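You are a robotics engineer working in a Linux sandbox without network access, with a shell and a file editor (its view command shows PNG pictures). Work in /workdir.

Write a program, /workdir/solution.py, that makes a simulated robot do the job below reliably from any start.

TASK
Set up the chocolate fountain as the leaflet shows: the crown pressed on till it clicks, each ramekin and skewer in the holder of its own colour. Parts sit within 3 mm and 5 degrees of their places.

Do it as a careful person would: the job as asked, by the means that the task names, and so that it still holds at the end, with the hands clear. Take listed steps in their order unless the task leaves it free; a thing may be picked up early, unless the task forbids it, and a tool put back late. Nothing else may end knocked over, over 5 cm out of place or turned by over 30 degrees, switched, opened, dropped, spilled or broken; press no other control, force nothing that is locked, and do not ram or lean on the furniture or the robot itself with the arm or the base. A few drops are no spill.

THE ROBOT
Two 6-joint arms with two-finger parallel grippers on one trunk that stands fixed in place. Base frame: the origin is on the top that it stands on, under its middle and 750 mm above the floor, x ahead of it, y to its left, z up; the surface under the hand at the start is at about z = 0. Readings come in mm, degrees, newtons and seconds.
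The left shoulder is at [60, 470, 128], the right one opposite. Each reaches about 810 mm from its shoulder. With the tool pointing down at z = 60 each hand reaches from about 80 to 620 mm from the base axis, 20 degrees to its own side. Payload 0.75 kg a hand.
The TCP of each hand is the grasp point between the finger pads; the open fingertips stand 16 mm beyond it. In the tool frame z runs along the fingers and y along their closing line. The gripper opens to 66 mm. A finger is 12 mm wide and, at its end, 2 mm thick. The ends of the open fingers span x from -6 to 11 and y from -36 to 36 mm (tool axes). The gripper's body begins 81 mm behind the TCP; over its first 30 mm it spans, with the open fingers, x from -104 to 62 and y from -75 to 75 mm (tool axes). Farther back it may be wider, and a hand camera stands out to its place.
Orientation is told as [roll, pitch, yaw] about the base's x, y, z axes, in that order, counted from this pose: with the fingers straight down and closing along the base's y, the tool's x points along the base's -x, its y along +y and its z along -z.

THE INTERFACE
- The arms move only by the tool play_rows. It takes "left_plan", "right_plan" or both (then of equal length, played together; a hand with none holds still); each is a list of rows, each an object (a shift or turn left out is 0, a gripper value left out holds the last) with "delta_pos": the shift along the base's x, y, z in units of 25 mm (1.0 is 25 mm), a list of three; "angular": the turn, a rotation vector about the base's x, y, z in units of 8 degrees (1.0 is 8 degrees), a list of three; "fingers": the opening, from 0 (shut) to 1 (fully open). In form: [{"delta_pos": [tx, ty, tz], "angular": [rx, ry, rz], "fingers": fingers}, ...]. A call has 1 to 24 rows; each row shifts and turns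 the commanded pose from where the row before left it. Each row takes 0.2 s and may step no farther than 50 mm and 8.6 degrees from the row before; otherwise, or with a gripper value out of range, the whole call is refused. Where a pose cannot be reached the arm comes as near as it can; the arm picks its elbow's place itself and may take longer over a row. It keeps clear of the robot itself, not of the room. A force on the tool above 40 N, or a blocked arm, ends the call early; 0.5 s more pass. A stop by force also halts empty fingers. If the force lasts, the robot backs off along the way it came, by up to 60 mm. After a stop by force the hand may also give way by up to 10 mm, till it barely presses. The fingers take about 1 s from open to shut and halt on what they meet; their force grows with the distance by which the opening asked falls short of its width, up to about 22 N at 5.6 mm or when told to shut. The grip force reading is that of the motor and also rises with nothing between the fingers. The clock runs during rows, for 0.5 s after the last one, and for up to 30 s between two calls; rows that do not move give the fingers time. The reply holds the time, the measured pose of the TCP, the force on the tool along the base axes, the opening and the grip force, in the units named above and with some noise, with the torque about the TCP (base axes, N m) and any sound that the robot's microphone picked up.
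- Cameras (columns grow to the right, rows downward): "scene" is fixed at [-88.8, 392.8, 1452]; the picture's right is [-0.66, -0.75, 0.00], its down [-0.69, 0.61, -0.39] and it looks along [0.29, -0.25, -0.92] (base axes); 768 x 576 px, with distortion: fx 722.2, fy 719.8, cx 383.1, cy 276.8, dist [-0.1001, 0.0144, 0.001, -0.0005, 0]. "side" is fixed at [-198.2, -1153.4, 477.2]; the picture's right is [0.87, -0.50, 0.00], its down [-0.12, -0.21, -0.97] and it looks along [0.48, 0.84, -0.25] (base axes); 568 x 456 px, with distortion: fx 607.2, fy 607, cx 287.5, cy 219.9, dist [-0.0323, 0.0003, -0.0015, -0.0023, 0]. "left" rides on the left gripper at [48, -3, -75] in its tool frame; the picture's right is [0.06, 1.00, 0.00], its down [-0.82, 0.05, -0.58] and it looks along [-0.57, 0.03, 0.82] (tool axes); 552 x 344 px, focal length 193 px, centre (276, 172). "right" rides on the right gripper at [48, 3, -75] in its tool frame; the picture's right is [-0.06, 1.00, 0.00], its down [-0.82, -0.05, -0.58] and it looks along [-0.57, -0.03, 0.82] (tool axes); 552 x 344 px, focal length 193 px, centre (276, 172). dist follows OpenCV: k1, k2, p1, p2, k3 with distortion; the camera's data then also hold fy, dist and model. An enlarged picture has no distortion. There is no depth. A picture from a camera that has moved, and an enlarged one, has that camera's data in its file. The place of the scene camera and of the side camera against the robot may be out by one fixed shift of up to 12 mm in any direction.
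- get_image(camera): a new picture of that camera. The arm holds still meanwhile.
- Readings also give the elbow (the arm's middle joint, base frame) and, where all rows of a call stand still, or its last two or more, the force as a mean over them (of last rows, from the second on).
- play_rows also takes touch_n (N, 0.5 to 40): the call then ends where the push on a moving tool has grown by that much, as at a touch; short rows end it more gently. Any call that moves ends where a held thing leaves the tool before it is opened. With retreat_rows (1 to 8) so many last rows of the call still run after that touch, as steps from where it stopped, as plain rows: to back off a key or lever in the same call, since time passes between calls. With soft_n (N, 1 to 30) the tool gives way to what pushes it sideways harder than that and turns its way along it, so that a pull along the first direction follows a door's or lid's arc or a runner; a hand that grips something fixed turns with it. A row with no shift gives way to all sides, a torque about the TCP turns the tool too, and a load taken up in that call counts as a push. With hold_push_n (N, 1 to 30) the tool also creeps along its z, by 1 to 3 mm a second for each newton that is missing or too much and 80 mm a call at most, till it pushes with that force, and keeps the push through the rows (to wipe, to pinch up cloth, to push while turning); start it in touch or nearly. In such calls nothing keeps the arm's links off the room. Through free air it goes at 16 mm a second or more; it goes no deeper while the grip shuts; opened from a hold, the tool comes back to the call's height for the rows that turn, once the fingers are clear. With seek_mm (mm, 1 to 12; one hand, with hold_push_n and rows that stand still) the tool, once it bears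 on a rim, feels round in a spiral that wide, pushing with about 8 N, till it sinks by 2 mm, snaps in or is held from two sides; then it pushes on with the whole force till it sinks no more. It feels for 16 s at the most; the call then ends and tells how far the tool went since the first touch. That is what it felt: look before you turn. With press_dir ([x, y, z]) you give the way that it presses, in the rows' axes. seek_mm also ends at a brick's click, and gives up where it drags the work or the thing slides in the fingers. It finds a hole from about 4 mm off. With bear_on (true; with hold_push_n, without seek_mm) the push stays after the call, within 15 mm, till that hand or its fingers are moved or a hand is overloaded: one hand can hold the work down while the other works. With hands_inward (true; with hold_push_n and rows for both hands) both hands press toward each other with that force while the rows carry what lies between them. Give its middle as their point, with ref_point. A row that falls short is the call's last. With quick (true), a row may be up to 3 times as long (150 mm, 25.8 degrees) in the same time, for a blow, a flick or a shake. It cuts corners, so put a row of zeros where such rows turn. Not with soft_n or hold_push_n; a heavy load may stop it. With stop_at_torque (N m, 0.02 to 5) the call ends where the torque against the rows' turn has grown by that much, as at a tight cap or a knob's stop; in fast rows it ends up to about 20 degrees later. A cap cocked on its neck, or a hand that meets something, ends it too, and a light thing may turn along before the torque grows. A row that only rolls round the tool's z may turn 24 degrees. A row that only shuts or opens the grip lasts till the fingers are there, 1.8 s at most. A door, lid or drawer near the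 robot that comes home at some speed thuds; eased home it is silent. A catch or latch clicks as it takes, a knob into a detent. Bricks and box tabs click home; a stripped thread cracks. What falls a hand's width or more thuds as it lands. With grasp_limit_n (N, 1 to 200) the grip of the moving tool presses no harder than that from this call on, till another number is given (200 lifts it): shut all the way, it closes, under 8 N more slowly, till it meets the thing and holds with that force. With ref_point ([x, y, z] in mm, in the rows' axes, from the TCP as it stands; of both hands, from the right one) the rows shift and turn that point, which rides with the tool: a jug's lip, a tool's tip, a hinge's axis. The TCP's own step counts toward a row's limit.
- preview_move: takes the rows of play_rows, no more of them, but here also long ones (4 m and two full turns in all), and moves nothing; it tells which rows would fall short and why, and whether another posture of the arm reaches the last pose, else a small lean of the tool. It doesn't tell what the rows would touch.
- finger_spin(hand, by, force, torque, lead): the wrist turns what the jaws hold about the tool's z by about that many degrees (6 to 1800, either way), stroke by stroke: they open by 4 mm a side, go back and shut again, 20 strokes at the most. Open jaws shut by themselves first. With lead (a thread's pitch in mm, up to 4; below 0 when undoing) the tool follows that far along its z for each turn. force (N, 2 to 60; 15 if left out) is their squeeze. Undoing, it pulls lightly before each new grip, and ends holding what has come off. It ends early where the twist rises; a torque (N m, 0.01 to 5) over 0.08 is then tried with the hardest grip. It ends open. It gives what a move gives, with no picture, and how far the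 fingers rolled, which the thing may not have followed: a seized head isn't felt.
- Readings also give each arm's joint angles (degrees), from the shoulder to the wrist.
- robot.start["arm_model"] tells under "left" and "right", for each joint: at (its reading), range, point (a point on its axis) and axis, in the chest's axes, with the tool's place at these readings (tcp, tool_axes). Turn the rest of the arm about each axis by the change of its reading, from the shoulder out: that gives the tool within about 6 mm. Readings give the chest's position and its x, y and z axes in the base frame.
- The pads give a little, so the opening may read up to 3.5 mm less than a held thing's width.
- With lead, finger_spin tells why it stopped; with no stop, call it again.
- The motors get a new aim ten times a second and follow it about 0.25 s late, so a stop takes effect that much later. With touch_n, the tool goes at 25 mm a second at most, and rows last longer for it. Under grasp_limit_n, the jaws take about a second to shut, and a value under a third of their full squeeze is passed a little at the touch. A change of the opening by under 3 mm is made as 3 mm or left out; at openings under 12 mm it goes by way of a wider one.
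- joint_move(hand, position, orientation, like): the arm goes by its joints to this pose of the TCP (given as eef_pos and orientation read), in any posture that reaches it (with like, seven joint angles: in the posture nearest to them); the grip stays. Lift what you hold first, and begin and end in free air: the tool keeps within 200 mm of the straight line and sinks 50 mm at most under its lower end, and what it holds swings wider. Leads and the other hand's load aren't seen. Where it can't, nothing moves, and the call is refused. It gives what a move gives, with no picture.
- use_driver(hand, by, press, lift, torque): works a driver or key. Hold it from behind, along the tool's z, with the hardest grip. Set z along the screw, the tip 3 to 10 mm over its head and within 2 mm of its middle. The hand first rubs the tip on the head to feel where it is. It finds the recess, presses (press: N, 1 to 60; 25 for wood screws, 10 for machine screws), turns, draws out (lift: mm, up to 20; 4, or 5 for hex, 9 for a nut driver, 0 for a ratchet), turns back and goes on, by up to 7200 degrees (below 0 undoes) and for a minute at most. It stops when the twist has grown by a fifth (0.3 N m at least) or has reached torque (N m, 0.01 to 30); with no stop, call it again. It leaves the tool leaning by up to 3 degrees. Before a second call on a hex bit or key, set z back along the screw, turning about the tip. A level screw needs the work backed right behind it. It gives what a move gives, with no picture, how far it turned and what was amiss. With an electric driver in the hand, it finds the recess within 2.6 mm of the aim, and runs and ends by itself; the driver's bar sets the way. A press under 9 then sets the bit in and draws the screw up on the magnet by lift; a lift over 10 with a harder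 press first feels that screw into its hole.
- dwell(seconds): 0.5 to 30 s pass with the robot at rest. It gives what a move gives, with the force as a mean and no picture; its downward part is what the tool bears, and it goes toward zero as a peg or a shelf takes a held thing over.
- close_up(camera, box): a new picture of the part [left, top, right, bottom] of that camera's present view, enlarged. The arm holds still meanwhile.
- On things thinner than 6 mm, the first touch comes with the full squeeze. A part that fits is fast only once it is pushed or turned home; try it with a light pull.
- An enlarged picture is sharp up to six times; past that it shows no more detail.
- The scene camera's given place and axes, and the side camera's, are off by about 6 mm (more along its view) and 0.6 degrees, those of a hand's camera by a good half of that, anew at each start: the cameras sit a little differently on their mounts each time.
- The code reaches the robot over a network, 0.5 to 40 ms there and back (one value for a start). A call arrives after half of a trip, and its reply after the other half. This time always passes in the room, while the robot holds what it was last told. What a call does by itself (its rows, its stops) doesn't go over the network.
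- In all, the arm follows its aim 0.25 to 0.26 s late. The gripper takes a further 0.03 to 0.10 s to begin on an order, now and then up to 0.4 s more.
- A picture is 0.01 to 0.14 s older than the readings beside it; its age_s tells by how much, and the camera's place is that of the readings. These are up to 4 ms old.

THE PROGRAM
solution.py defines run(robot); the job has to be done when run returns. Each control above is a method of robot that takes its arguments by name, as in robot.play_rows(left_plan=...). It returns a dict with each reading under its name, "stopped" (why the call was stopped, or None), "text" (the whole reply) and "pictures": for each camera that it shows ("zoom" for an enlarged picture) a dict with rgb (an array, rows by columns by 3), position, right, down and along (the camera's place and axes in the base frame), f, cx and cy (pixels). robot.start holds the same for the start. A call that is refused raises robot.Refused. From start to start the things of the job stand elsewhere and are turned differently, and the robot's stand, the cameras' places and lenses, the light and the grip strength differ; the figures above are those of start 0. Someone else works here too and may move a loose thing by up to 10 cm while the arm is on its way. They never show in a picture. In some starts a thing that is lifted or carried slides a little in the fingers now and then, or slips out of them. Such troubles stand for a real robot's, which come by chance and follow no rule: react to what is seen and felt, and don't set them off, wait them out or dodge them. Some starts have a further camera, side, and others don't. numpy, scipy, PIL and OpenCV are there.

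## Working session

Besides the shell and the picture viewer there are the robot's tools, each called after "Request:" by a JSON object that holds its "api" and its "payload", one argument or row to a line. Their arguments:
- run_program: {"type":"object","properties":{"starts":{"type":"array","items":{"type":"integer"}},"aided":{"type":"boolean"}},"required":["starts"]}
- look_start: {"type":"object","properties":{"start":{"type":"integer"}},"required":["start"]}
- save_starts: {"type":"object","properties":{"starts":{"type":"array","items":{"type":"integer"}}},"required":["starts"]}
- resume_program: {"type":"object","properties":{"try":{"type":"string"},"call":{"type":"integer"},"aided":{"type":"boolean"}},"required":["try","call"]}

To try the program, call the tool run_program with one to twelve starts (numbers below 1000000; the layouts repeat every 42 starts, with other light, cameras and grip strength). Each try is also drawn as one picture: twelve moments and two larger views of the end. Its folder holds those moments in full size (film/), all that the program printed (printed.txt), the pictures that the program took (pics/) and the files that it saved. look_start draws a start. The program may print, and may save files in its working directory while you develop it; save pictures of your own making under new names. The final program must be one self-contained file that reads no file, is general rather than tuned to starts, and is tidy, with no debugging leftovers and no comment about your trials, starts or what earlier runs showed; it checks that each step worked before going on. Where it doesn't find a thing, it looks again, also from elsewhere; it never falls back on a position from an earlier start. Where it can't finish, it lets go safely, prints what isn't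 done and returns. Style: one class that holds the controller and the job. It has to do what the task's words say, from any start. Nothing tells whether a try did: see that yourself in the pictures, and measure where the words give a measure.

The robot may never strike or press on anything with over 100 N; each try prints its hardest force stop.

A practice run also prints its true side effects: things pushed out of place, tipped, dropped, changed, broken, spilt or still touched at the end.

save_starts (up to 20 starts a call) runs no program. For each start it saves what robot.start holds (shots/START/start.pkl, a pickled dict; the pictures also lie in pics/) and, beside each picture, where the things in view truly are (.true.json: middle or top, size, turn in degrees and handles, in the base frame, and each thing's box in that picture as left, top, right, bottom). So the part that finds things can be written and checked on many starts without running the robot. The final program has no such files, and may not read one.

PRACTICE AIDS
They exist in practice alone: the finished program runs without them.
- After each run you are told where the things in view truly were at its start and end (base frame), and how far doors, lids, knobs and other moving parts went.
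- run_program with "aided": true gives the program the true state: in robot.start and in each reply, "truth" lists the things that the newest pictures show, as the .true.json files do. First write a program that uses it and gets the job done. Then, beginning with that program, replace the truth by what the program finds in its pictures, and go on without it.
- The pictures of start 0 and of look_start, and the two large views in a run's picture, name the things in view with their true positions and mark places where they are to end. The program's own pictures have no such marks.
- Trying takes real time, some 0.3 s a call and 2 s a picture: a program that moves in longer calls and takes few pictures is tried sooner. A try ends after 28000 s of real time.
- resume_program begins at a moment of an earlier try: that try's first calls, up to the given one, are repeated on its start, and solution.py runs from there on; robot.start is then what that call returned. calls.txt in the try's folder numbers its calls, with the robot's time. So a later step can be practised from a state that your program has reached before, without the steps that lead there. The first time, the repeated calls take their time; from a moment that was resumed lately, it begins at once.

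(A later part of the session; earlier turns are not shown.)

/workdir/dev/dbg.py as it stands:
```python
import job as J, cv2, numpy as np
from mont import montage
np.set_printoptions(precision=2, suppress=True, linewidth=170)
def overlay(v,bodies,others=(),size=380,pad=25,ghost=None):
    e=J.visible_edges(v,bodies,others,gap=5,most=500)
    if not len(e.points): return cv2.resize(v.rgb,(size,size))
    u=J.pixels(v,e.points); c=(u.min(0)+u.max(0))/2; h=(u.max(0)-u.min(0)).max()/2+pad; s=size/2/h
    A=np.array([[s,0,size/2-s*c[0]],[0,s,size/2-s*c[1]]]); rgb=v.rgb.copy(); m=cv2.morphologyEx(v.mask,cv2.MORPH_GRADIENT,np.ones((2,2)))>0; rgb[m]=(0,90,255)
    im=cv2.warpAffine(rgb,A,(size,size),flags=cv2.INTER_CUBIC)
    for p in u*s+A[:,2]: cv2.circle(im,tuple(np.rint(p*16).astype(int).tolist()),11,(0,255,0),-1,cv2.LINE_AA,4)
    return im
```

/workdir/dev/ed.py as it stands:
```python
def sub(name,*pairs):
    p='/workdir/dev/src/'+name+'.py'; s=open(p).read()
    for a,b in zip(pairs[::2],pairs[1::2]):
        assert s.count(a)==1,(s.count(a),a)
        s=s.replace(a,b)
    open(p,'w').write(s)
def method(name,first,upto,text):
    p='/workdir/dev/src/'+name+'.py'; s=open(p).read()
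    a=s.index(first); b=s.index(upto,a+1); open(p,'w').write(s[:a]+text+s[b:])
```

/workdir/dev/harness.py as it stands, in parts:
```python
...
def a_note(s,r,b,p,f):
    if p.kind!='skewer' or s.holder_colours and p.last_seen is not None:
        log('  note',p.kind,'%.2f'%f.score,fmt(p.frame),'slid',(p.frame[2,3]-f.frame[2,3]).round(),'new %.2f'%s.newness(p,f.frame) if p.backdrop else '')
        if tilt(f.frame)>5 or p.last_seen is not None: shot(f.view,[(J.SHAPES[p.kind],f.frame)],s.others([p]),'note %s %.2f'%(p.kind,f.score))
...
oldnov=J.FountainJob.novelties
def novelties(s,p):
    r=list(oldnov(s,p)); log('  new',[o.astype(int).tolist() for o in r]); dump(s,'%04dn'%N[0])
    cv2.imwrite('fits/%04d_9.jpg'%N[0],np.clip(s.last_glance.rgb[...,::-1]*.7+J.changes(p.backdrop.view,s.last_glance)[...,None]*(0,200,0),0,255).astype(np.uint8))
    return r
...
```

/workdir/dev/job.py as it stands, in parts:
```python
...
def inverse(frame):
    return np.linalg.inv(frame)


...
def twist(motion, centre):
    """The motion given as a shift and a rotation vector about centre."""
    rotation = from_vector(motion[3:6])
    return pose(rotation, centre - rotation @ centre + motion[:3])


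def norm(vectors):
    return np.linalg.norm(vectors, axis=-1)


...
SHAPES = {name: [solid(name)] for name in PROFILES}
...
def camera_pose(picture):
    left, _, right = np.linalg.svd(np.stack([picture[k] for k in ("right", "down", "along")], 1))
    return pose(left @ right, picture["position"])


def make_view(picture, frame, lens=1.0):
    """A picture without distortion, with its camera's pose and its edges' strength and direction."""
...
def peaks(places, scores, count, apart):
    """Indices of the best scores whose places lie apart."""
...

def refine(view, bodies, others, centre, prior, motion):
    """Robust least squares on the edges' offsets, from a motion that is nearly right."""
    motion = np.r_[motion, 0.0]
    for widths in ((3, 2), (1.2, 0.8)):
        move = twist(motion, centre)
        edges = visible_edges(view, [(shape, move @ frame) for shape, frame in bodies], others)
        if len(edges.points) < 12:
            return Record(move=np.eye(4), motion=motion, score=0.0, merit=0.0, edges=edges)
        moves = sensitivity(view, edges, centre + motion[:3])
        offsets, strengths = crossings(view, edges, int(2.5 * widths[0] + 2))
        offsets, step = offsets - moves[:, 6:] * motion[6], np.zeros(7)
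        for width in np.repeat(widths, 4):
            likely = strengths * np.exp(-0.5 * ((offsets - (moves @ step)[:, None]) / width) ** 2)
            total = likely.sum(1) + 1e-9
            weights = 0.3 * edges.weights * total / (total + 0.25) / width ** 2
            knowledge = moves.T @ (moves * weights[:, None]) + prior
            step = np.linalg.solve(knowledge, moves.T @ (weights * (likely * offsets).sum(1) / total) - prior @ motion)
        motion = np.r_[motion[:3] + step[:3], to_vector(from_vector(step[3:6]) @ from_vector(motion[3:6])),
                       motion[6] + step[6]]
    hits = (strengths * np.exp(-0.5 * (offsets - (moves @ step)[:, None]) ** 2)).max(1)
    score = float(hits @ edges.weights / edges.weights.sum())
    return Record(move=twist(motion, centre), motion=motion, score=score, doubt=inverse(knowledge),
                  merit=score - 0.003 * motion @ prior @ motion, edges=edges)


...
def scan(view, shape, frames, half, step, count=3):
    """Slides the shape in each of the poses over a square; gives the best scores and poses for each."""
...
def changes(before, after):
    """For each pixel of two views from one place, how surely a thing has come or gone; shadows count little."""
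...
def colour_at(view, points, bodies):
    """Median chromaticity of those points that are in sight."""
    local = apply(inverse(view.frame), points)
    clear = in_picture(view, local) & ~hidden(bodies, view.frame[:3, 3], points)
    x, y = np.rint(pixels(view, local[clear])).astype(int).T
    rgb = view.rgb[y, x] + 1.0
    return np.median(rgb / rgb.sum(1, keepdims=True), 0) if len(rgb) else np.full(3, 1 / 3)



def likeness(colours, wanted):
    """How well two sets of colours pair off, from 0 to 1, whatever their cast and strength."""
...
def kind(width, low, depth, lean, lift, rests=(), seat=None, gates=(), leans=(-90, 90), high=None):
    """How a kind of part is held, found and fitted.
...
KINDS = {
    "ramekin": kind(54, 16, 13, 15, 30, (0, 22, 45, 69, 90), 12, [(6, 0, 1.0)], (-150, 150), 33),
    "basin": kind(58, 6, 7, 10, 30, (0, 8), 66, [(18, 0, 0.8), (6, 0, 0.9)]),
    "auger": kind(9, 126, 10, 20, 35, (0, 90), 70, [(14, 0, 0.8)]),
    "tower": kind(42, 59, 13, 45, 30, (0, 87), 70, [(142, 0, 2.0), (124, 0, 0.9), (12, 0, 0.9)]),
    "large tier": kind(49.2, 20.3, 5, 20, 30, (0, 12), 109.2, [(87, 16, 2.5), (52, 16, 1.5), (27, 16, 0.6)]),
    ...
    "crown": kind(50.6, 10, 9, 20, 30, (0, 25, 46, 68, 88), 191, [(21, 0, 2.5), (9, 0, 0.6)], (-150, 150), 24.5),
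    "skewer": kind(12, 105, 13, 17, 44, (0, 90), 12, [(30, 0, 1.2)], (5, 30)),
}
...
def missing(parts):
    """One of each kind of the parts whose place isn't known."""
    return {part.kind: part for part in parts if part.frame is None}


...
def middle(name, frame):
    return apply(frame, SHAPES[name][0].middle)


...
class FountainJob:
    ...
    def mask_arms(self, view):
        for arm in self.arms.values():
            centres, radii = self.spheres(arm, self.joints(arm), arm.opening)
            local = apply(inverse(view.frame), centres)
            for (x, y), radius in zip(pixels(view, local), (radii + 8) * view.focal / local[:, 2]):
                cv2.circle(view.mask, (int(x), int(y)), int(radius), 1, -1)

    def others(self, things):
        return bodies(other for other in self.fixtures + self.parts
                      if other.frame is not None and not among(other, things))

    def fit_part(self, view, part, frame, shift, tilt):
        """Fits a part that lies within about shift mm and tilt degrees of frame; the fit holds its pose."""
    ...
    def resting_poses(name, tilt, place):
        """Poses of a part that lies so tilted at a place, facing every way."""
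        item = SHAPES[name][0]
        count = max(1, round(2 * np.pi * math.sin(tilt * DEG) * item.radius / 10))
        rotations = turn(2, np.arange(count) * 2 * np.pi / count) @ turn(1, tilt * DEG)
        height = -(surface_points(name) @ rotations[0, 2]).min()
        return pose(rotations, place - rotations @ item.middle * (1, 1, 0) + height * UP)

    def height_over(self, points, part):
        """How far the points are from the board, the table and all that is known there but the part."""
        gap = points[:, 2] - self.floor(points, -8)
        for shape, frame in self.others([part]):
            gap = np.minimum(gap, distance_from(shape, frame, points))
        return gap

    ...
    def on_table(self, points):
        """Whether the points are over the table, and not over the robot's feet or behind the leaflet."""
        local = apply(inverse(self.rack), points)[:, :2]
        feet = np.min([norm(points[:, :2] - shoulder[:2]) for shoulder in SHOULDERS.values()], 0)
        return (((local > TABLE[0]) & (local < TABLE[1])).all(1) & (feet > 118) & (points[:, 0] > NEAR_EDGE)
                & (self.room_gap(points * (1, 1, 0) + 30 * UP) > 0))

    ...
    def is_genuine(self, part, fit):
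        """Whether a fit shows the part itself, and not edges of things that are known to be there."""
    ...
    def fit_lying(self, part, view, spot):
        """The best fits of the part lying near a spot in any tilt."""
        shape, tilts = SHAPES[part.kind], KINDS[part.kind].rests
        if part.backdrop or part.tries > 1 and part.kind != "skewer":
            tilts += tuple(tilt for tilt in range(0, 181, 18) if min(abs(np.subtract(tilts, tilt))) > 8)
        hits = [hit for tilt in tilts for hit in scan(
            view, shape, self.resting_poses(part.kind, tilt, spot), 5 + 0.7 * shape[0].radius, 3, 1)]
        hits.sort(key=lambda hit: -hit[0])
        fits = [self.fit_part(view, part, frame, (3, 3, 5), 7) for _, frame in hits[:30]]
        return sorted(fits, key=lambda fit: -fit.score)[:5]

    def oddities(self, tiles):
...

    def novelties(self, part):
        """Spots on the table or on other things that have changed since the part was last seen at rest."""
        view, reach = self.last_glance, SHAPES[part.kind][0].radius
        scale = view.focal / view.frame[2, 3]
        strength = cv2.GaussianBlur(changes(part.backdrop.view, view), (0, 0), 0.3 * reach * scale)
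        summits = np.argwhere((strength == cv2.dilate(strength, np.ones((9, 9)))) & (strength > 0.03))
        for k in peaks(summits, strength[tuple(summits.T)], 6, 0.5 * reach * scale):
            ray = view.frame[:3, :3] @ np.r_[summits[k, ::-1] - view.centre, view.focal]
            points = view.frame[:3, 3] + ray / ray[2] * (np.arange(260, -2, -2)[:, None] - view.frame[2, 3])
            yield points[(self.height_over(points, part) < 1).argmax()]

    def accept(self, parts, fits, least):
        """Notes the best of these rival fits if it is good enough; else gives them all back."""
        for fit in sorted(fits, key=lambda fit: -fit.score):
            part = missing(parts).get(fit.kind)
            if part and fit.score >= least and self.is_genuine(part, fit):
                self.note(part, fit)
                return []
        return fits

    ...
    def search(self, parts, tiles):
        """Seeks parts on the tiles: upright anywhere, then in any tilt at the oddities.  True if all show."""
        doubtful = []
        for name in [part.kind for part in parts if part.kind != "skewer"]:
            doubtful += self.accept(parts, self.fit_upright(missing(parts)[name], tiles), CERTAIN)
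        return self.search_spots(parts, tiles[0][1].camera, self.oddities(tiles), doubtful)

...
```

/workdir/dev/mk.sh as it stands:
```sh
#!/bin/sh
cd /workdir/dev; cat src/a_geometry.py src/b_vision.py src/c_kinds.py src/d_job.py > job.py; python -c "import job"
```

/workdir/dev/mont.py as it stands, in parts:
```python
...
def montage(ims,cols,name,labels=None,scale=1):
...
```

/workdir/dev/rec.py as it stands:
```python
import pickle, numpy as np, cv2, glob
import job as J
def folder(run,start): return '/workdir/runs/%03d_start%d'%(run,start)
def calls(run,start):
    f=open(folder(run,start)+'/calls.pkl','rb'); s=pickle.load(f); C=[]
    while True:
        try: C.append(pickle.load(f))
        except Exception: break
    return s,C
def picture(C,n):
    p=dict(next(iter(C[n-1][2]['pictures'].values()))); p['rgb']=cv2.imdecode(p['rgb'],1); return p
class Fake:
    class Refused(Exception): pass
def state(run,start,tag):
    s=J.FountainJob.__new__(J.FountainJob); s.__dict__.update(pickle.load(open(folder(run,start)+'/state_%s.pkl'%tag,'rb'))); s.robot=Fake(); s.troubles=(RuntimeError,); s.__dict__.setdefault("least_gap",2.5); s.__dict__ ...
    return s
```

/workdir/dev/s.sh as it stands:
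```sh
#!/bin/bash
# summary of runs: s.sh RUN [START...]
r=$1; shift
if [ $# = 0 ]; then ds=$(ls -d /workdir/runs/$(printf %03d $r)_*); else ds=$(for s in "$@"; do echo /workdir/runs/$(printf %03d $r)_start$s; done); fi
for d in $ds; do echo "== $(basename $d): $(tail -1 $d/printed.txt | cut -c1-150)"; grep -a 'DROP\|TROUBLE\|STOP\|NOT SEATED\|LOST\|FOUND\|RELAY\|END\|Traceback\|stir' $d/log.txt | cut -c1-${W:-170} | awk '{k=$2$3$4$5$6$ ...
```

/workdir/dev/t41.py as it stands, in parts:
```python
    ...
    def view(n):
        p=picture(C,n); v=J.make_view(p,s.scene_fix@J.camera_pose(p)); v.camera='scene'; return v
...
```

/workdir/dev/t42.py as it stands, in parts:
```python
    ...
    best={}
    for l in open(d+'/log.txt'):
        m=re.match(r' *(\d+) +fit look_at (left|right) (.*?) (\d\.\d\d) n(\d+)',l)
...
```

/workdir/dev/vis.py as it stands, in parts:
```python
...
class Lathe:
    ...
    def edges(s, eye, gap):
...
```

```bash
cd /workdir/dev; cp -r src src_v3; python - <<'E'
from ed import *
sub('b_vision',
'''            return Record(move=np.eye(4), motion=motion, score=0.0, merit=0.0, edges=edges)''',
'''            return Record(move=np.eye(4), motion=motion, score=0.0, merit=0.0, evidence=0.0, edges=edges)''',
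'''    return Record(move=twist(motion, centre), motion=motion, score=score, doubt=inverse(knowledge),
                  merit=score - 0.003 * motion @ prior @ motion, edges=edges)
''',
'''    return Record(move=twist(motion, centre), motion=motion, score=score, doubt=inverse(knowledge),
                  merit=score - 0.003 * motion @ prior @ motion, evidence=evidence(edges, hits), edges=edges)
''',
'''def refine(view''','''def evidence(edges, hits):
    """The share of edges found, with those across the main direction counting as much as those along it."""
    normals, weights = edges.normals[:, :2], edges.weights
    across = abs(normals @ np.linalg.eigh(normals.T @ normals)[1][:, -1]) < 0.8
    return float(np.mean([hits[some] @ weights[some] / (weights[some].sum() + 0.5) for some in (across, ~across)]))


def refine(view''',
'''np.full(3, 1 / 3)



''','''np.full(3, 1 / 3)


''')
E
./mk.sh
cat > t43.py <<'E'
import sys,re,glob,os
from rec import *
import dbg; from mont import montage
def tilt(F): return np.degrees(np.arccos(np.clip(F[2,2],-1,1)))
cases={14:[118,223,236,251,344,520,588,647,664,715],17:[225,241,292,555],21:[401,544,654,732,803,836,868,893,1198],22:[458,503,545,631,677,702,721,790,856,892,951,1051,1135]}
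ims=[]
for st in map(int,sys.argv[1:]):
    S,C=calls(21,st); L=open(folder(21,st)+'/log.txt').read().splitlines()
    tags=sorted(int(os.path.basename(f)[6:10]) for f in glob.glob(folder(21,st)+'/state_*n.pkl'))
    for n in cases[st]:
        line=[l for l in L if l.startswith('%4d   note'%n)][0]; kind=re.search(r'note (.*?) \d\.',line)[1]
        t=max(t for t in tags if t<n); s=state(21,st,'%04dn'%t); part=[p for p in s.parts if p.kind==kind and p.frame is None][0]
        spots=eval([l for l in L if l.startswith('%4d   new'%t)][0][10:])
        k=n
        if k-t>len(spots):
            xyz=np.array(re.search(r'\[(.*?)\]',line)[1].split(),float); k=t+1+int(np.argmin(J.norm((np.array(spots)-xyz)[:,:2])))
        pic=picture(C,k); view=J.make_view(pic,s.scene_fix@J.camera_pose(pic)); view.camera='scene'; s.mask_arms(view)
        shape,tilts=J.SHAPES[kind],J.KINDS[kind].rests; tilts+=tuple(t for t in range(0,181,18) if min(abs(np.subtract(tilts,t)))>8)
        spot=np.array(spots[k-t-1],float)
        hits=[h for tl in tilts for h in J.scan(view,shape,s.resting_poses(kind,tl,spot),5+.7*shape[0].radius,3,1)]; hits.sort(key=lambda h:-h[0])
        fits=[s.fit_part(view,part,f,(3,3,5),7) for _,f in hits[:30]]
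        a=max(fits,key=lambda f:f.score); b=max(fits,key=lambda f:f.evidence)
        print(st,n,kind,'| by score %.2f ev %.2f t%.0f'%(a.score,a.evidence,tilt(a.frame)),'| by ev %.2f ev %.2f t%.0f'%(b.score,b.evidence,tilt(b.frame)),s.is_genuine(part,b),J.middle(kind,b.frame).round(),flush=True)
        im=dbg.overlay(view,[(shape,b.frame)],s.others([part]),size=300); cv2.putText(im,'%d %d %.2f t%.0f'%(st,n,b.evidence,tilt(b.frame)),(4,16),0,.5,(0,255,255),1); ims.append(im)
montage(ims,5,'/workdir/dev/m%d.png'%(int(sys.argv[1])>20))
E
(python t43.py 14 17 > o1.txt 2>&1 & python t43.py 21 22 > o2.txt 2>&1; wait); cat o1.txt o2.txt
```

```text
14 118 ramekin | by score 0.84 ev 0.83 t167 | by ev 0.84 ev 0.83 t167 True [ 220. -129.   17.]
14 223 basin | by score 0.52 ev 0.42 t68 | by ev 0.52 ev 0.42 t68 True [491. 292.  86.]
14 236 basin | by score 0.52 ev 0.44 t68 | by ev 0.52 ev 0.44 t68 True [491. 292.  85.]
14 251 basin | by score 0.75 ev 0.76 t47 | by ev 0.75 ev 0.76 t47 True [461. 149.  62.]
14 344 tower | by score 0.34 ev 0.27 t58 | by ev 0.29 ev 0.30 t146 True [564. 585.  58.]
14 520 medium tier | by score 0.81 ev 0.81 t111 | by ev 0.81 ev 0.81 t111 True [382.  73. 127.]
14 588 medium tier | by score 0.45 ev 0.41 t116 | by ev 0.44 ev 0.44 t111 True [341.   5. 105.]
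14 647 medium tier | by score 0.56 ev 0.36 t99 | by ev 0.55 ev 0.39 t99 False [255. 264.  57.]
14 664 medium tier | by score 0.45 ev 0.45 t113 | by ev 0.45 ev 0.45 t113 True [341.   5. 106.]
14 715 medium tier | by score 0.45 ev 0.41 t117 | by ev 0.44 ev 0.43 t113 True [341.   4. 107.]
17 225 basin | by score 0.70 ev 0.45 t68 | by ev 0.70 ev 0.45 t68 True [391. 327.  76.]
17 241 basin | by score 0.71 ev 0.72 t36 | by ev 0.71 ev 0.72 t36 True [358. 221.  53.]
17 292 auger | by score 0.73 ev 0.73 t91 | by ev 0.73 ev 0.73 t91 True [208. 281.  47.]
17 555 crown | by score 0.89 ev 0.88 t1 | by ev 0.89 ev 0.88 t1 True [323. -91.  48.]
21 401 skewer | by score 0.81 ev 0.73 t24 | by ev 0.81 ev 0.73 t24 False [ 473. -242.  201.]
21 544 skewer | by score 0.90 ev 0.75 t13 | by ev 0.90 ev 0.75 t13 False [403. -92.  83.]
21 654 skewer | by score 0.93 ev 0.89 t10 | by ev 0.93 ev 0.89 t10 False [ 514. -304.   86.]
21 732 skewer | by score 0.97 ev 0.91 t3 | by ev 0.97 ev 0.91 t3 False [399. -91.  76.]
21 803 skewer | by score 0.79 ev 0.56 t165 | by ev 0.71 ev 0.69 t17 False [454. -25. 193.]
21 836 skewer | by score 0.58 ev 0.50 t152 | by ev 0.58 ev 0.56 t16 False [-142.  583.   57.]
21 868 skewer | by score 0.76 ev 0.67 t17 | by ev 0.76 ev 0.67 t17 False [447. 113. 214.]
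21 893 skewer | by score 0.75 ev 0.66 t171 | by ev 0.66 ev 0.70 t11 False [441. 117. 211.]
21 1198 skewer | by score 0.75 ev 0.57 t140 | by ev 0.67 ev 0.59 t159 True [ 28. 619.  62.]
22 458 skewer | by score 0.93 ev 0.88 t1 | by ev 0.93 ev 0.88 t1 False [ 458. -197.   64.]
22 503 skewer | by score 0.83 ev 0.70 t71 | by ev 0.79 ev 0.72 t60 True [485. -12.  36.]
22 545 skewer | by score 0.88 ev 0.72 t16 | by ev 0.84 ev 0.75 t58 True [ 365. -100.   51.]
22 631 skewer | by score 0.84 ev 0.63 t18 | by ev 0.80 ev 0.69 t86 True [373. -54.  19.]
22 677 skewer | by score 0.79 ev 0.63 t107 | by ev 0.77 ev 0.72 t72 True [ 423. -106.   45.]
22 702 skewer | by score 0.86 ev 0.68 t17 | by ev 0.75 ev 0.72 t73 True [433. -97.  44.]
22 721 skewer | by score 0.81 ev 0.57 t29 | by ev 0.76 ev 0.71 t71 False [433. -96.  47.]
22 790 skewer | by score 0.85 ev 0.61 t165 | by ev 0.77 ev 0.73 t72 False [433. -97.  44.]
22 856 skewer | by score 0.80 ev 0.54 t37 | by ev 0.55 ev 0.57 t147 False [-222.  559.   58.]
22 892 skewer | by score 0.83 ev 0.67 t18 | by ev 0.75 ev 0.74 t59 False [435. -93.  74.]
22 951 skewer | by score 0.83 ev 0.61 t17 | by ev 0.82 ev 0.76 t128 True [ 447. -104.   52.]
Traceback (most recent call last):
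  File "/workdir/dev/t43.py", line 17, in <module>
    pic=picture(C,k); view=J.make_view(pic,s.scene_fix@J.camera_pose(pic)); view.camera='scene'; s.mask_arms(view)
  File "/workdir/dev/rec.py", line 11, in picture
    p=dict(next(iter(C[n-1][2]['pictures'].values()))); p['rgb']=cv2.imdecode(p['rgb'],1); return p
                     ~~~~~~~~~^^^^^^^^^^^^
KeyError: 'pictures'
```

```bash
cd /workdir/dev; python - <<'E'
from ed import *
sub('b_vision',
'''    """The share of edges found, with those across the main direction counting as much as those along it."""''',
'''    """The share of edges found, with those across the main direction counting as much as those along it.

    Straight grain or the board's edge can pass for a part seen from its side, but not by this measure.
    """''',
'''    return Record(move=twist(motion, centre), motion=motion, score=score, doubt=inverse(knowledge),
                  merit=score - 0.003 * motion @ prior @ motion, evidence=evidence(edges, hits), edges=edges)
''',
'''    return Record(move=twist(motion, centre), motion=motion, doubt=inverse(knowledge), edges=edges, score=score,
                  merit=score - 0.003 * motion @ prior @ motion, evidence=min(score, evidence(edges, hits) + 0.05))
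''')
sub('d_job',
'''        if part.backdrop or part.tries > 1 and part.kind != "skewer":
            tilts += tuple(tilt for tilt in range(0, 181, 18) if min(abs(np.subtract(tilts, tilt))) > 8)
''',
'''        if part.kind == "skewer" and part.tries < 5:
            tilts = (76, 88, 100)
        elif part.backdrop or part.tries > 1:
            tilts += tuple(tilt for tilt in range(0, 181, 18) if min(abs(np.subtract(tilts, tilt))) > 8)
''',
'''        return sorted(fits, key=lambda fit: -fit.score)[:5]
''','''        return sorted(fits, key=lambda fit: -fit.evidence)[:5]
''',
'''        for fit in sorted(fits, key=lambda fit: -fit.score):
            part = missing(parts).get(fit.kind)
            if part and fit.score >= least and self.is_genuine(part, fit):''',
'''        for fit in sorted(fits, key=lambda fit: -fit.evidence):
            part = missing(parts).get(fit.kind)
            if part and fit.evidence >= least and self.is_genuine(part, fit):''')
method('d_job','    def novelties(','    def accept(','''    def novelties(self, part):
        """Spots that have changed since the part was last seen at rest; the one that it left comes last."""
        view, reach, spots = self.last_glance, SHAPES[part.kind][0].radius, []
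        scale = view.focal / view.frame[2, 3]
        strength = cv2.GaussianBlur(changes(part.backdrop.view, view), (0, 0), 0.3 * reach * scale)
        summits = np.argwhere((strength == cv2.dilate(strength, np.ones((9, 9)))) & (strength > 0.03))
        for k in peaks(summits, strength[tuple(summits.T)], 20, 0.5 * reach * scale):
            ray = view.frame[:3, :3] @ np.r_[summits[k, ::-1] - view.centre, view.focal]
            points = view.frame[:3, 3] + ray / ray[2] * (np.arange(260, -2, -2)[:, None] - view.frame[2, 3])
            spots.append(points[(self.height_over(points, part) < 1).argmax()])
        spots = [spot for spot in spots if self.on_table(spot[None])[0]][:6]
        return sorted(spots, key=lambda spot: norm((spot - middle(part.kind, part.backdrop.place))[:2]) < 0.7 * reach)

''')
sub('c_kinds','"skewer": kind(12, 105, 13, 17, 44, (0, 90), 12,','"skewer": kind(12, 105, 13, 17, 44, (0, 88), 12,')
E
sed -i "s/'%.2f'%f.score,fmt(p.frame),'slid'/'%.2f ev %.2f'%(f.score,f.evidence),fmt(p.frame),'slid'/" harness.py
./mk.sh; mv drops.txt drops_off.txt; cat wrapper.py; diff wrapper.py ../solution.py
```

```text
import os; os.environ['OPENBLAS_NUM_THREADS']='1'
import sys; sys.path.insert(0,'/workdir/dev')
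from harness import run
```

Request:
{"api": "run_program", "payload": {
  "starts": [23,24,25,26,28,29]
}}

```text
start 23: the program ran to its end; ended at 881 s after 658 calls; force stops 0; side effects: none; picture: runs/022_start23/film.png
truly, at the start (base frame, mm): fountain base middle [397.0, 21.0, 54.0], turned -90.0 degrees; fountain basin middle [456.0, 258.0, 32.0], turned -90.0 degrees; auger middle [497.0, 393.0, 95.0], turned -90.0 degrees; fountain tower middle [409.0, -165.0, 77.0], turned 3.0 degrees; large tier middle [281.0, 362.0, 27.0], turned 80.0 degrees; medium tier middle [305.0, 233.0, 25.0], turned -90.0 degrees; small tier middle [419.0, -255.0, 24.0], turned -4.0 degrees; strawberry ramekin middle [293.0, -196.0, 34.0], turned 5.0 degrees; sponge ramekin middle [200.0, -291.0, 27.0], turned -83.0 degrees; marshmallow ramekin middle [263.0, -389.0, 34.0], turned 68.0 degrees; dipping skewer middle [505.0, -194.0, 88.0], turned -90.0 degrees; dipping skewer middle [502.0, -352.0, 88.0], turned -90.0 degrees; dipping skewer middle [502.0, -274.0, 88.0], turned -90.0 degrees; dipping skewer middle [505.0, -158.0, 88.0], turned -90.0 degrees; dipping skewer middle [506.0, -312.0, 88.0], turned -90.0 degrees; dipping skewer middle [505.0, -236.0, 88.0], turned -90.0 degrees
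truly, at the end (base frame, mm): fountain base middle [397.0, 21.0, 54.0], turned -90.0 degrees; fountain basin middle [398.0, 20.0, 98.0], turned -106.0 degrees; auger middle [397.0, 20.0, 153.0], turned -133.0 degrees; fountain tower middle [398.0, 19.0, 147.0], turned 116.0 degrees; large tier middle [398.0, 19.0, 136.0], turned 76.0 degrees; medium tier middle [398.0, 18.0, 165.0], turned -129.0 degrees; small tier middle [398.0, 19.0, 191.0], turned 0.0 degrees; strawberry ramekin middle [321.0, 93.0, 46.0], turned -44.0 degrees; sponge ramekin middle [292.0, 21.0, 46.0], turned 121.0 degrees; marshmallow ramekin middle [321.0, -52.0, 46.0], turned 109.0 degrees; dipping skewer middle [408.0, 140.0, 88.0], turned 30.0 degrees; dipping skewer middle [447.0, 131.0, 88.0], turned 29.0 degrees; dipping skewer middle [485.0, 107.0, 88.0], turned 42.0 degrees; dipping skewer middle [485.0, -60.0, 88.0], turned -121.0 degrees; dipping skewer middle [450.0, -85.0, 88.0], turned -49.0 degrees; dipping skewer middle [403.0, -98.0, 88.0], turned -100.0 degrees
The fountain is set up.

start 24: the program ran to its end; ended at 1039 s after 762 calls; force stops 0; side effects: none; picture: runs/022_start24/film.png
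truly, at the start (base frame, mm): fountain base middle [341.0, 63.0, 54.0], turned -90.0 degrees; fountain basin middle [398.0, 301.0, 32.0], turned -90.0 degrees; auger middle [438.0, 436.0, 95.0], turned -90.0 degrees; fountain tower middle [356.0, -137.0, 77.0], turned -90.0 degrees; large tier middle [247.0, 489.0, 25.0], turned 65.0 degrees; medium tier middle [247.0, 274.0, 25.0], turned -90.0 degrees; small tier middle [405.0, -392.0, 12.0], turned -90.0 degrees; strawberry ramekin middle [235.0, -143.0, 34.0], turned -167.0 degrees; sponge ramekin middle [197.0, -234.0, 34.0], turned 87.0 degrees; marshmallow ramekin middle [231.0, -324.0, 34.0], turned 44.0 degrees; dipping skewer middle [450.0, -150.0, 88.0], turned -90.0 degrees; dipping skewer middle [449.0, -309.0, 88.0], turned -89.0 degrees; dipping skewer middle [449.0, -231.0, 88.0], turned -89.0 degrees; dipping skewer middle [450.0, -115.0, 88.0], turned -90.0 degrees; dipping skewer middle [453.0, -269.0, 88.0], turned -89.0 degrees; dipping skewer middle [451.0, -193.0, 88.0], turned -90.0 degrees
truly, at the end (base frame, mm): fountain base middle [342.0, 62.0, 54.0], turned -90.0 degrees; fountain basin middle [343.0, 61.0, 98.0], turned -117.0 degrees; auger middle [342.0, 62.0, 153.0], turned -134.0 degrees; fountain tower middle [343.0, 61.0, 147.0], turned -89.0 degrees; large tier middle [343.0, 61.0, 136.0], turned 24.0 degrees; medium tier middle [343.0, 61.0, 165.0], turned -47.0 degrees; small tier middle [343.0, 62.0, 191.0], turned -130.0 degrees; strawberry ramekin middle [266.0, 134.0, 46.0], turned -156.0 degrees; sponge ramekin middle [236.0, 61.0, 46.0], turned 78.0 degrees; marshmallow ramekin middle [267.0, -12.0, 46.0], turned 59.0 degrees; dipping skewer middle [349.0,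 183.0, 88.0], turned 20.0 degrees; dipping skewer middle [395.0, 170.0, 88.0], turned -138.0 degrees; dipping skewer middle [429.0, 146.0, 88.0], turned 42.0 degrees; dipping skewer middle [428.0, -19.0, 88.0], turned -120.0 degrees; dipping skewer middle [393.0, -48.0, 88.0], turned -70.0 degrees; dipping skewer middle [350.0, -57.0, 88.0], turned -100.0 degrees
The fountain is set up.

start 25: the program ran to its end; ended at 938 s after 665 calls; force stops 0; side effects: none; picture: runs/022_start25/film.png
truly, at the start (base frame, mm): fountain base middle [347.0, 71.0, 54.0], turned -90.0 degrees; fountain basin middle [406.0, 308.0, 32.0], turned -90.0 degrees; auger middle [447.0, 443.0, 95.0], turned -90.0 degrees; fountain tower middle [360.0, -129.0, 77.0], turned -90.0 degrees; large tier middle [333.0, 501.0, 25.0], turned 86.0 degrees; medium tier middle [188.0, 363.0, 24.0], turned 8.0 degrees; small tier middle [360.0, -217.0, 24.0], turned -90.0 degrees; strawberry ramekin middle [155.0, -229.0, 27.0], turned 93.0 degrees; sponge ramekin middle [277.0, -192.0, 34.0], turned 67.0 degrees; marshmallow ramekin middle [239.0, -326.0, 34.0], turned 56.0 degrees; dipping skewer middle [455.0, -143.0, 88.0], turned -90.0 degrees; dipping skewer middle [452.0, -302.0, 88.0], turned -90.0 degrees; dipping skewer middle [452.0, -224.0, 88.0], turned -90.0 degrees; dipping skewer middle [455.0, -108.0, 88.0], turned -90.0 degrees; dipping skewer middle [456.0, -261.0, 88.0], turned -90.0 degrees; dipping skewer middle [455.0, -186.0, 88.0], turned -90.0 degrees
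truly, at the end (base frame, mm): fountain base middle [347.0, 71.0, 54.0], turned -90.0 degrees; fountain basin middle [349.0, 70.0, 98.0], turned -110.0 degrees; auger middle [348.0, 71.0, 153.0], turned -128.0 degrees; fountain tower middle [349.0, 71.0, 147.0], turned -85.0 degrees; large tier middle [349.0, 71.0, 136.0], turned -4.0 degrees; medium tier middle [349.0, 71.0, 165.0], turned 50.0 degrees; small tier middle [348.0, 71.0, 191.0], turned -100.0 degrees; strawberry ramekin middle [272.0, 145.0, 46.0], turned -54.0 degrees; sponge ramekin middle [243.0, 71.0, 46.0], turned 67.0 degrees; marshmallow ramekin middle [272.0, -1.0, 46.0], turned 87.0 degrees; dipping skewer middle [355.0, 193.0, 88.0], turned 24.0 degrees; dipping skewer middle [395.0, 181.0, 88.0], turned 30.0 degrees; dipping skewer middle [431.0, 153.0, 88.0], turned 41.0 degrees; dipping skewer middle [432.0, -10.0, 88.0], turned -121.0 degrees; dipping skewer middle [397.0, -35.0, 88.0], turned -70.0 degrees; dipping skewer middle [354.0, -46.0, 88.0], turned -90.0 degrees
The fountain is set up.

start 26: the program ran to its end; ended at 985 s after 717 calls; force stops 0; side effects: none; picture: runs/022_start26/film.png
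truly, at the start (base frame, mm): fountain base middle [367.0, 40.0, 54.0], turned -93.0 degrees; fountain basin middle [437.0, 274.0, 32.0], turned -93.0 degrees; auger middle [485.0, 407.0, 95.0], turned -93.0 degrees; fountain tower middle [389.0, -144.0, 77.0], turned 9.0 degrees; large tier middle [253.0, 405.0, 27.0], turned -176.0 degrees; medium tier middle [285.0, 257.0, 25.0], turned -93.0 degrees; small tier middle [366.0, -248.0, 24.0], turned -93.0 degrees; strawberry ramekin middle [278.0, -151.0, 34.0], turned -93.0 degrees; sponge ramekin middle [251.0, -280.0, 34.0], turned 4.0 degrees; marshmallow ramekin middle [275.0, -420.0, 27.0], turned 0.0 degrees; dipping skewer middle [464.0, -179.0, 88.0], turned -93.0 degrees; dipping skewer middle [454.0, -338.0, 88.0], turned -93.0 degrees; dipping skewer middle [457.0, -260.0, 88.0], turned -93.0 degrees; dipping skewer middle [466.0, -144.0, 88.0], turned -93.0 degrees; dipping skewer middle [459.0, -297.0, 88.0], turned -93.0 degrees; dipping skewer middle [462.0, -222.0, 88.0], turned -93.0 degrees
truly, at the end (base frame, mm): fountain base middle [367.0, 40.0, 54.0], turned -93.0 degrees; fountain basin middle [368.0, 38.0, 98.0], turned -115.0 degrees; auger middle [368.0, 39.0, 153.0], turned -75.0 degrees; fountain tower middle [368.0, 38.0, 147.0], turned 15.0 degrees; large tier middle [368.0, 37.0, 136.0], turned 123.0 degrees; medium tier middle [368.0, 38.0, 165.0], turned -148.0 degrees; small tier middle [368.0, 38.0, 191.0], turned -106.0 degrees; strawberry ramekin middle [296.0, 116.0, 46.0], turned -61.0 degrees; sponge ramekin middle [263.0, 44.0, 46.0], turned 1.0 degrees; marshmallow ramekin middle [289.0, -29.0, 46.0], turned -178.0 degrees; dipping skewer middle [380.0, 161.0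, 88.0], turned 23.0 degrees; dipping skewer middle [423.0, 148.0, 88.0], turned 24.0 degrees; dipping skewer middle [457.0, 121.0, 88.0], turned 38.0 degrees; dipping skewer middle [447.0, -46.0, 88.0], turned -123.0 degrees; dipping skewer middle [413.0, -68.0, 88.0], turned -73.0 degrees; dipping skewer middle [372.0, -82.0, 88.0], turned -104.0 degrees
The fountain is set up.

start 28: the program ran to its end; ended at 1118 s after 803 calls; force stops 0; side effects: none; picture: runs/022_start28/film.png
truly, at the start (base frame, mm): fountain base middle [347.0, 71.0, 54.0], turned -90.0 degrees; fountain basin middle [406.0, 308.0, 32.0], turned -90.0 degrees; auger middle [447.0, 443.0, 95.0], turned -90.0 degrees; fountain tower middle [338.0, -136.0, 77.0], turned 93.0 degrees; large tier middle [246.0, 495.0, 25.0], turned -136.0 degrees; medium tier middle [216.0, 327.0, 25.0], turned -106.0 degrees; small tier middle [360.0, -217.0, 24.0], turned -90.0 degrees; strawberry ramekin middle [268.0, -124.0, 34.0], turned -90.0 degrees; sponge ramekin middle [273.0, -258.0, 34.0], turned 133.0 degrees; marshmallow ramekin middle [266.0, -396.0, 27.0], turned 9.0 degrees; dipping skewer middle [455.0, -144.0, 88.0], turned -90.0 degrees; dipping skewer middle [452.0, -302.0, 88.0], turned -90.0 degrees; dipping skewer middle [452.0, -224.0, 88.0], turned -90.0 degrees; dipping skewer middle [455.0, -108.0, 88.0], turned -90.0 degrees; dipping skewer middle [456.0, -262.0, 88.0], turned -90.0 degrees; dipping skewer middle [455.0, -186.0, 88.0], turned -90.0 degrees
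truly, at the end (base frame, mm): fountain base middle [347.0, 71.0, 54.0], turned -90.0 degrees; fountain basin middle [348.0, 70.0, 98.0], turned -109.0 degrees; auger middle [348.0, 71.0, 153.0], turned -107.0 degrees; fountain tower middle [349.0, 70.0, 147.0], turned 115.0 degrees; large tier middle [349.0, 70.0, 136.0], turned 153.0 degrees; medium tier middle [349.0, 70.0, 165.0], turned -76.0 degrees; small tier middle [349.0, 70.0, 191.0], turned -41.0 degrees; strawberry ramekin middle [272.0, 143.0, 46.0], turned -89.0 degrees; sponge ramekin middle [242.0, 71.0, 46.0], turned 133.0 degrees; marshmallow ramekin middle [272.0, -1.0, 46.0], turned 161.0 degrees; dipping skewer middle [356.0, 193.0, 88.0], turned 28.0 degrees; dipping skewer middle [397.0, 180.0, 88.0], turned 95.0 degrees; dipping skewer middle [431.0, 155.0, 88.0], turned 32.0 degrees; dipping skewer middle [434.0, -11.0, 88.0], turned -120.0 degrees; dipping skewer middle [398.0, -35.0, 88.0], turned -69.0 degrees; dipping skewer middle [355.0, -50.0, 88.0], turned -89.0 degrees
The fountain is set up.

start 29: the program ran to its end; ended at 922 s after 649 calls; force stops 0; side effects: none; picture: runs/022_start29/film.png
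truly, at the start (base frame, mm): fountain base middle [347.0, 71.0, 54.0], turned -90.0 degrees; fountain basin middle [406.0, 308.0, 32.0], turned -90.0 degrees; auger middle [447.0, 443.0, 95.0], turned -90.0 degrees; fountain tower middle [360.0, -129.0, 77.0], turned -90.0 degrees; large tier middle [307.0, 426.0, 27.0], turned -90.0 degrees; medium tier middle [255.0, 283.0, 25.0], turned -90.0 degrees; small tier middle [360.0, -217.0, 24.0], turned -90.0 degrees; strawberry ramekin middle [149.0, -245.0, 27.0], turned -94.0 degrees; sponge ramekin middle [150.0, -345.0, 27.0], turned -91.0 degrees; marshmallow ramekin middle [239.0, -132.0, 34.0], turned 180.0 degrees; dipping skewer middle [455.0, -143.0, 88.0], turned -90.0 degrees; dipping skewer middle [452.0, -302.0, 88.0], turned -90.0 degrees; dipping skewer middle [452.0, -224.0, 88.0], turned -90.0 degrees; dipping skewer middle [455.0, -108.0, 88.0], turned -90.0 degrees; dipping skewer middle [456.0, -261.0, 88.0], turned -90.0 degrees; dipping skewer middle [455.0, -186.0, 88.0], turned -90.0 degrees
truly, at the end (base frame, mm): fountain base middle [347.0, 71.0, 54.0], turned -90.0 degrees; fountain basin middle [346.0, 72.0, 98.0], turned -121.0 degrees; auger middle [347.0, 71.0, 153.0], turned -138.0 degrees; fountain tower middle [346.0, 71.0, 147.0], turned -92.0 degrees; large tier middle [346.0, 71.0, 136.0], turned -130.0 degrees; medium tier middle [346.0, 71.0, 165.0], turned -91.0 degrees; small tier middle [346.0, 71.0, 191.0], turned -39.0 degrees; strawberry ramekin middle [272.0, 145.0, 46.0], turned 78.0 degrees; sponge ramekin middle [242.0, 70.0, 46.0], turned 37.0 degrees; marshmallow ramekin middle [271.0, -3.0, 46.0], turned -170.0 degrees; dipping skewer middle [356.0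, 188.0, 88.0], turned 31.0 degrees; dipping skewer middle [395.0, 181.0, 88.0], turned 21.0 degrees; dipping skewer middle [432.0, 155.0, 88.0], turned 41.0 degrees; dipping skewer middle [434.0, -15.0, 88.0], turned -122.0 degrees; dipping skewer middle [399.0, -40.0, 88.0], turned -68.0 degrees; dipping skewer middle [356.0, -46.0, 88.0], turned -91.0 degrees
The fountain is set up.
```

```bash
cd /workdir/dev; ./s.sh 22 | grep -v ' stir \|LOST'
```

```text
== 022_start23: The fountain is set up.
 290 STOP stopped in row 7 (left hand): the held thing left the tool; the commanded pose is now the measured one
 290 TROUBLE RuntimeError('the arm was stopped: stopped in row 7 (left hand): the held thing left the tool; the commanded pose is now the measured one') < install place a
 300 FOUND medium tier [344.  162.8  20.2] t10.4 None
 658 END 1066s cpu 79s mem 608MB
== 022_start24: The fountain is set up.
 296 TROUBLE RuntimeError("the large tier doesn't go in") < install place pass_gate
 659 TROUBLE RuntimeError('no room for the fingers at the skewer') < install hand_over close_in aim_at
 667 TROUBLE RuntimeError("the other hand can't take the skewer") < install hand_over
 714 FOUND skewer [ 182.1 -194.2   21. ] t91.4 1
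 762 END 1316s cpu 84s mem 548MB
== 022_start25: The fountain is set up.
 322 TROUBLE RuntimeError('the medium tier is not where it was') < install fetch close_in aim_at
 332 FOUND medium tier [142.8 306.9  11.8] t0.4 None
 665 END 1097s cpu 80s mem 633MB
== 022_start26: The fountain is set up.
 231 TROUBLE RuntimeError("the auger doesn't go in") < install place pass_gate
 349 TROUBLE RuntimeError("the large tier doesn't go in") < install place pass_gate
 717 END 1202s cpu 79s mem 596MB
== 022_start28: The fountain is set up.
 229 TROUBLE RuntimeError("the auger doesn't go in") < install place pass_gate
 248 NOT SEATED auger [-1.2  0.7  8.7] t0.6
 574 TROUBLE RuntimeError('no room for the fingers at the skewer') < install hand_over close_in aim_at
 670 TROUBLE RuntimeError("the skewer can't be held out") < install hand_over
 732 FOUND skewer [111.6 -69.3   0.6] t74.6 1
 737 TROUBLE RuntimeError('no room for the fingers at the skewer') < install fetch close_in aim_at
 803 END 1299s cpu 91s mem 609MB
== 022_start29: The fountain is set up.
  74   RELAY ('right', 120, 20.1) [138.6 120.3  27. ] t90.0 32.3s
 649 END 1074s cpu 108s mem 649MB
```

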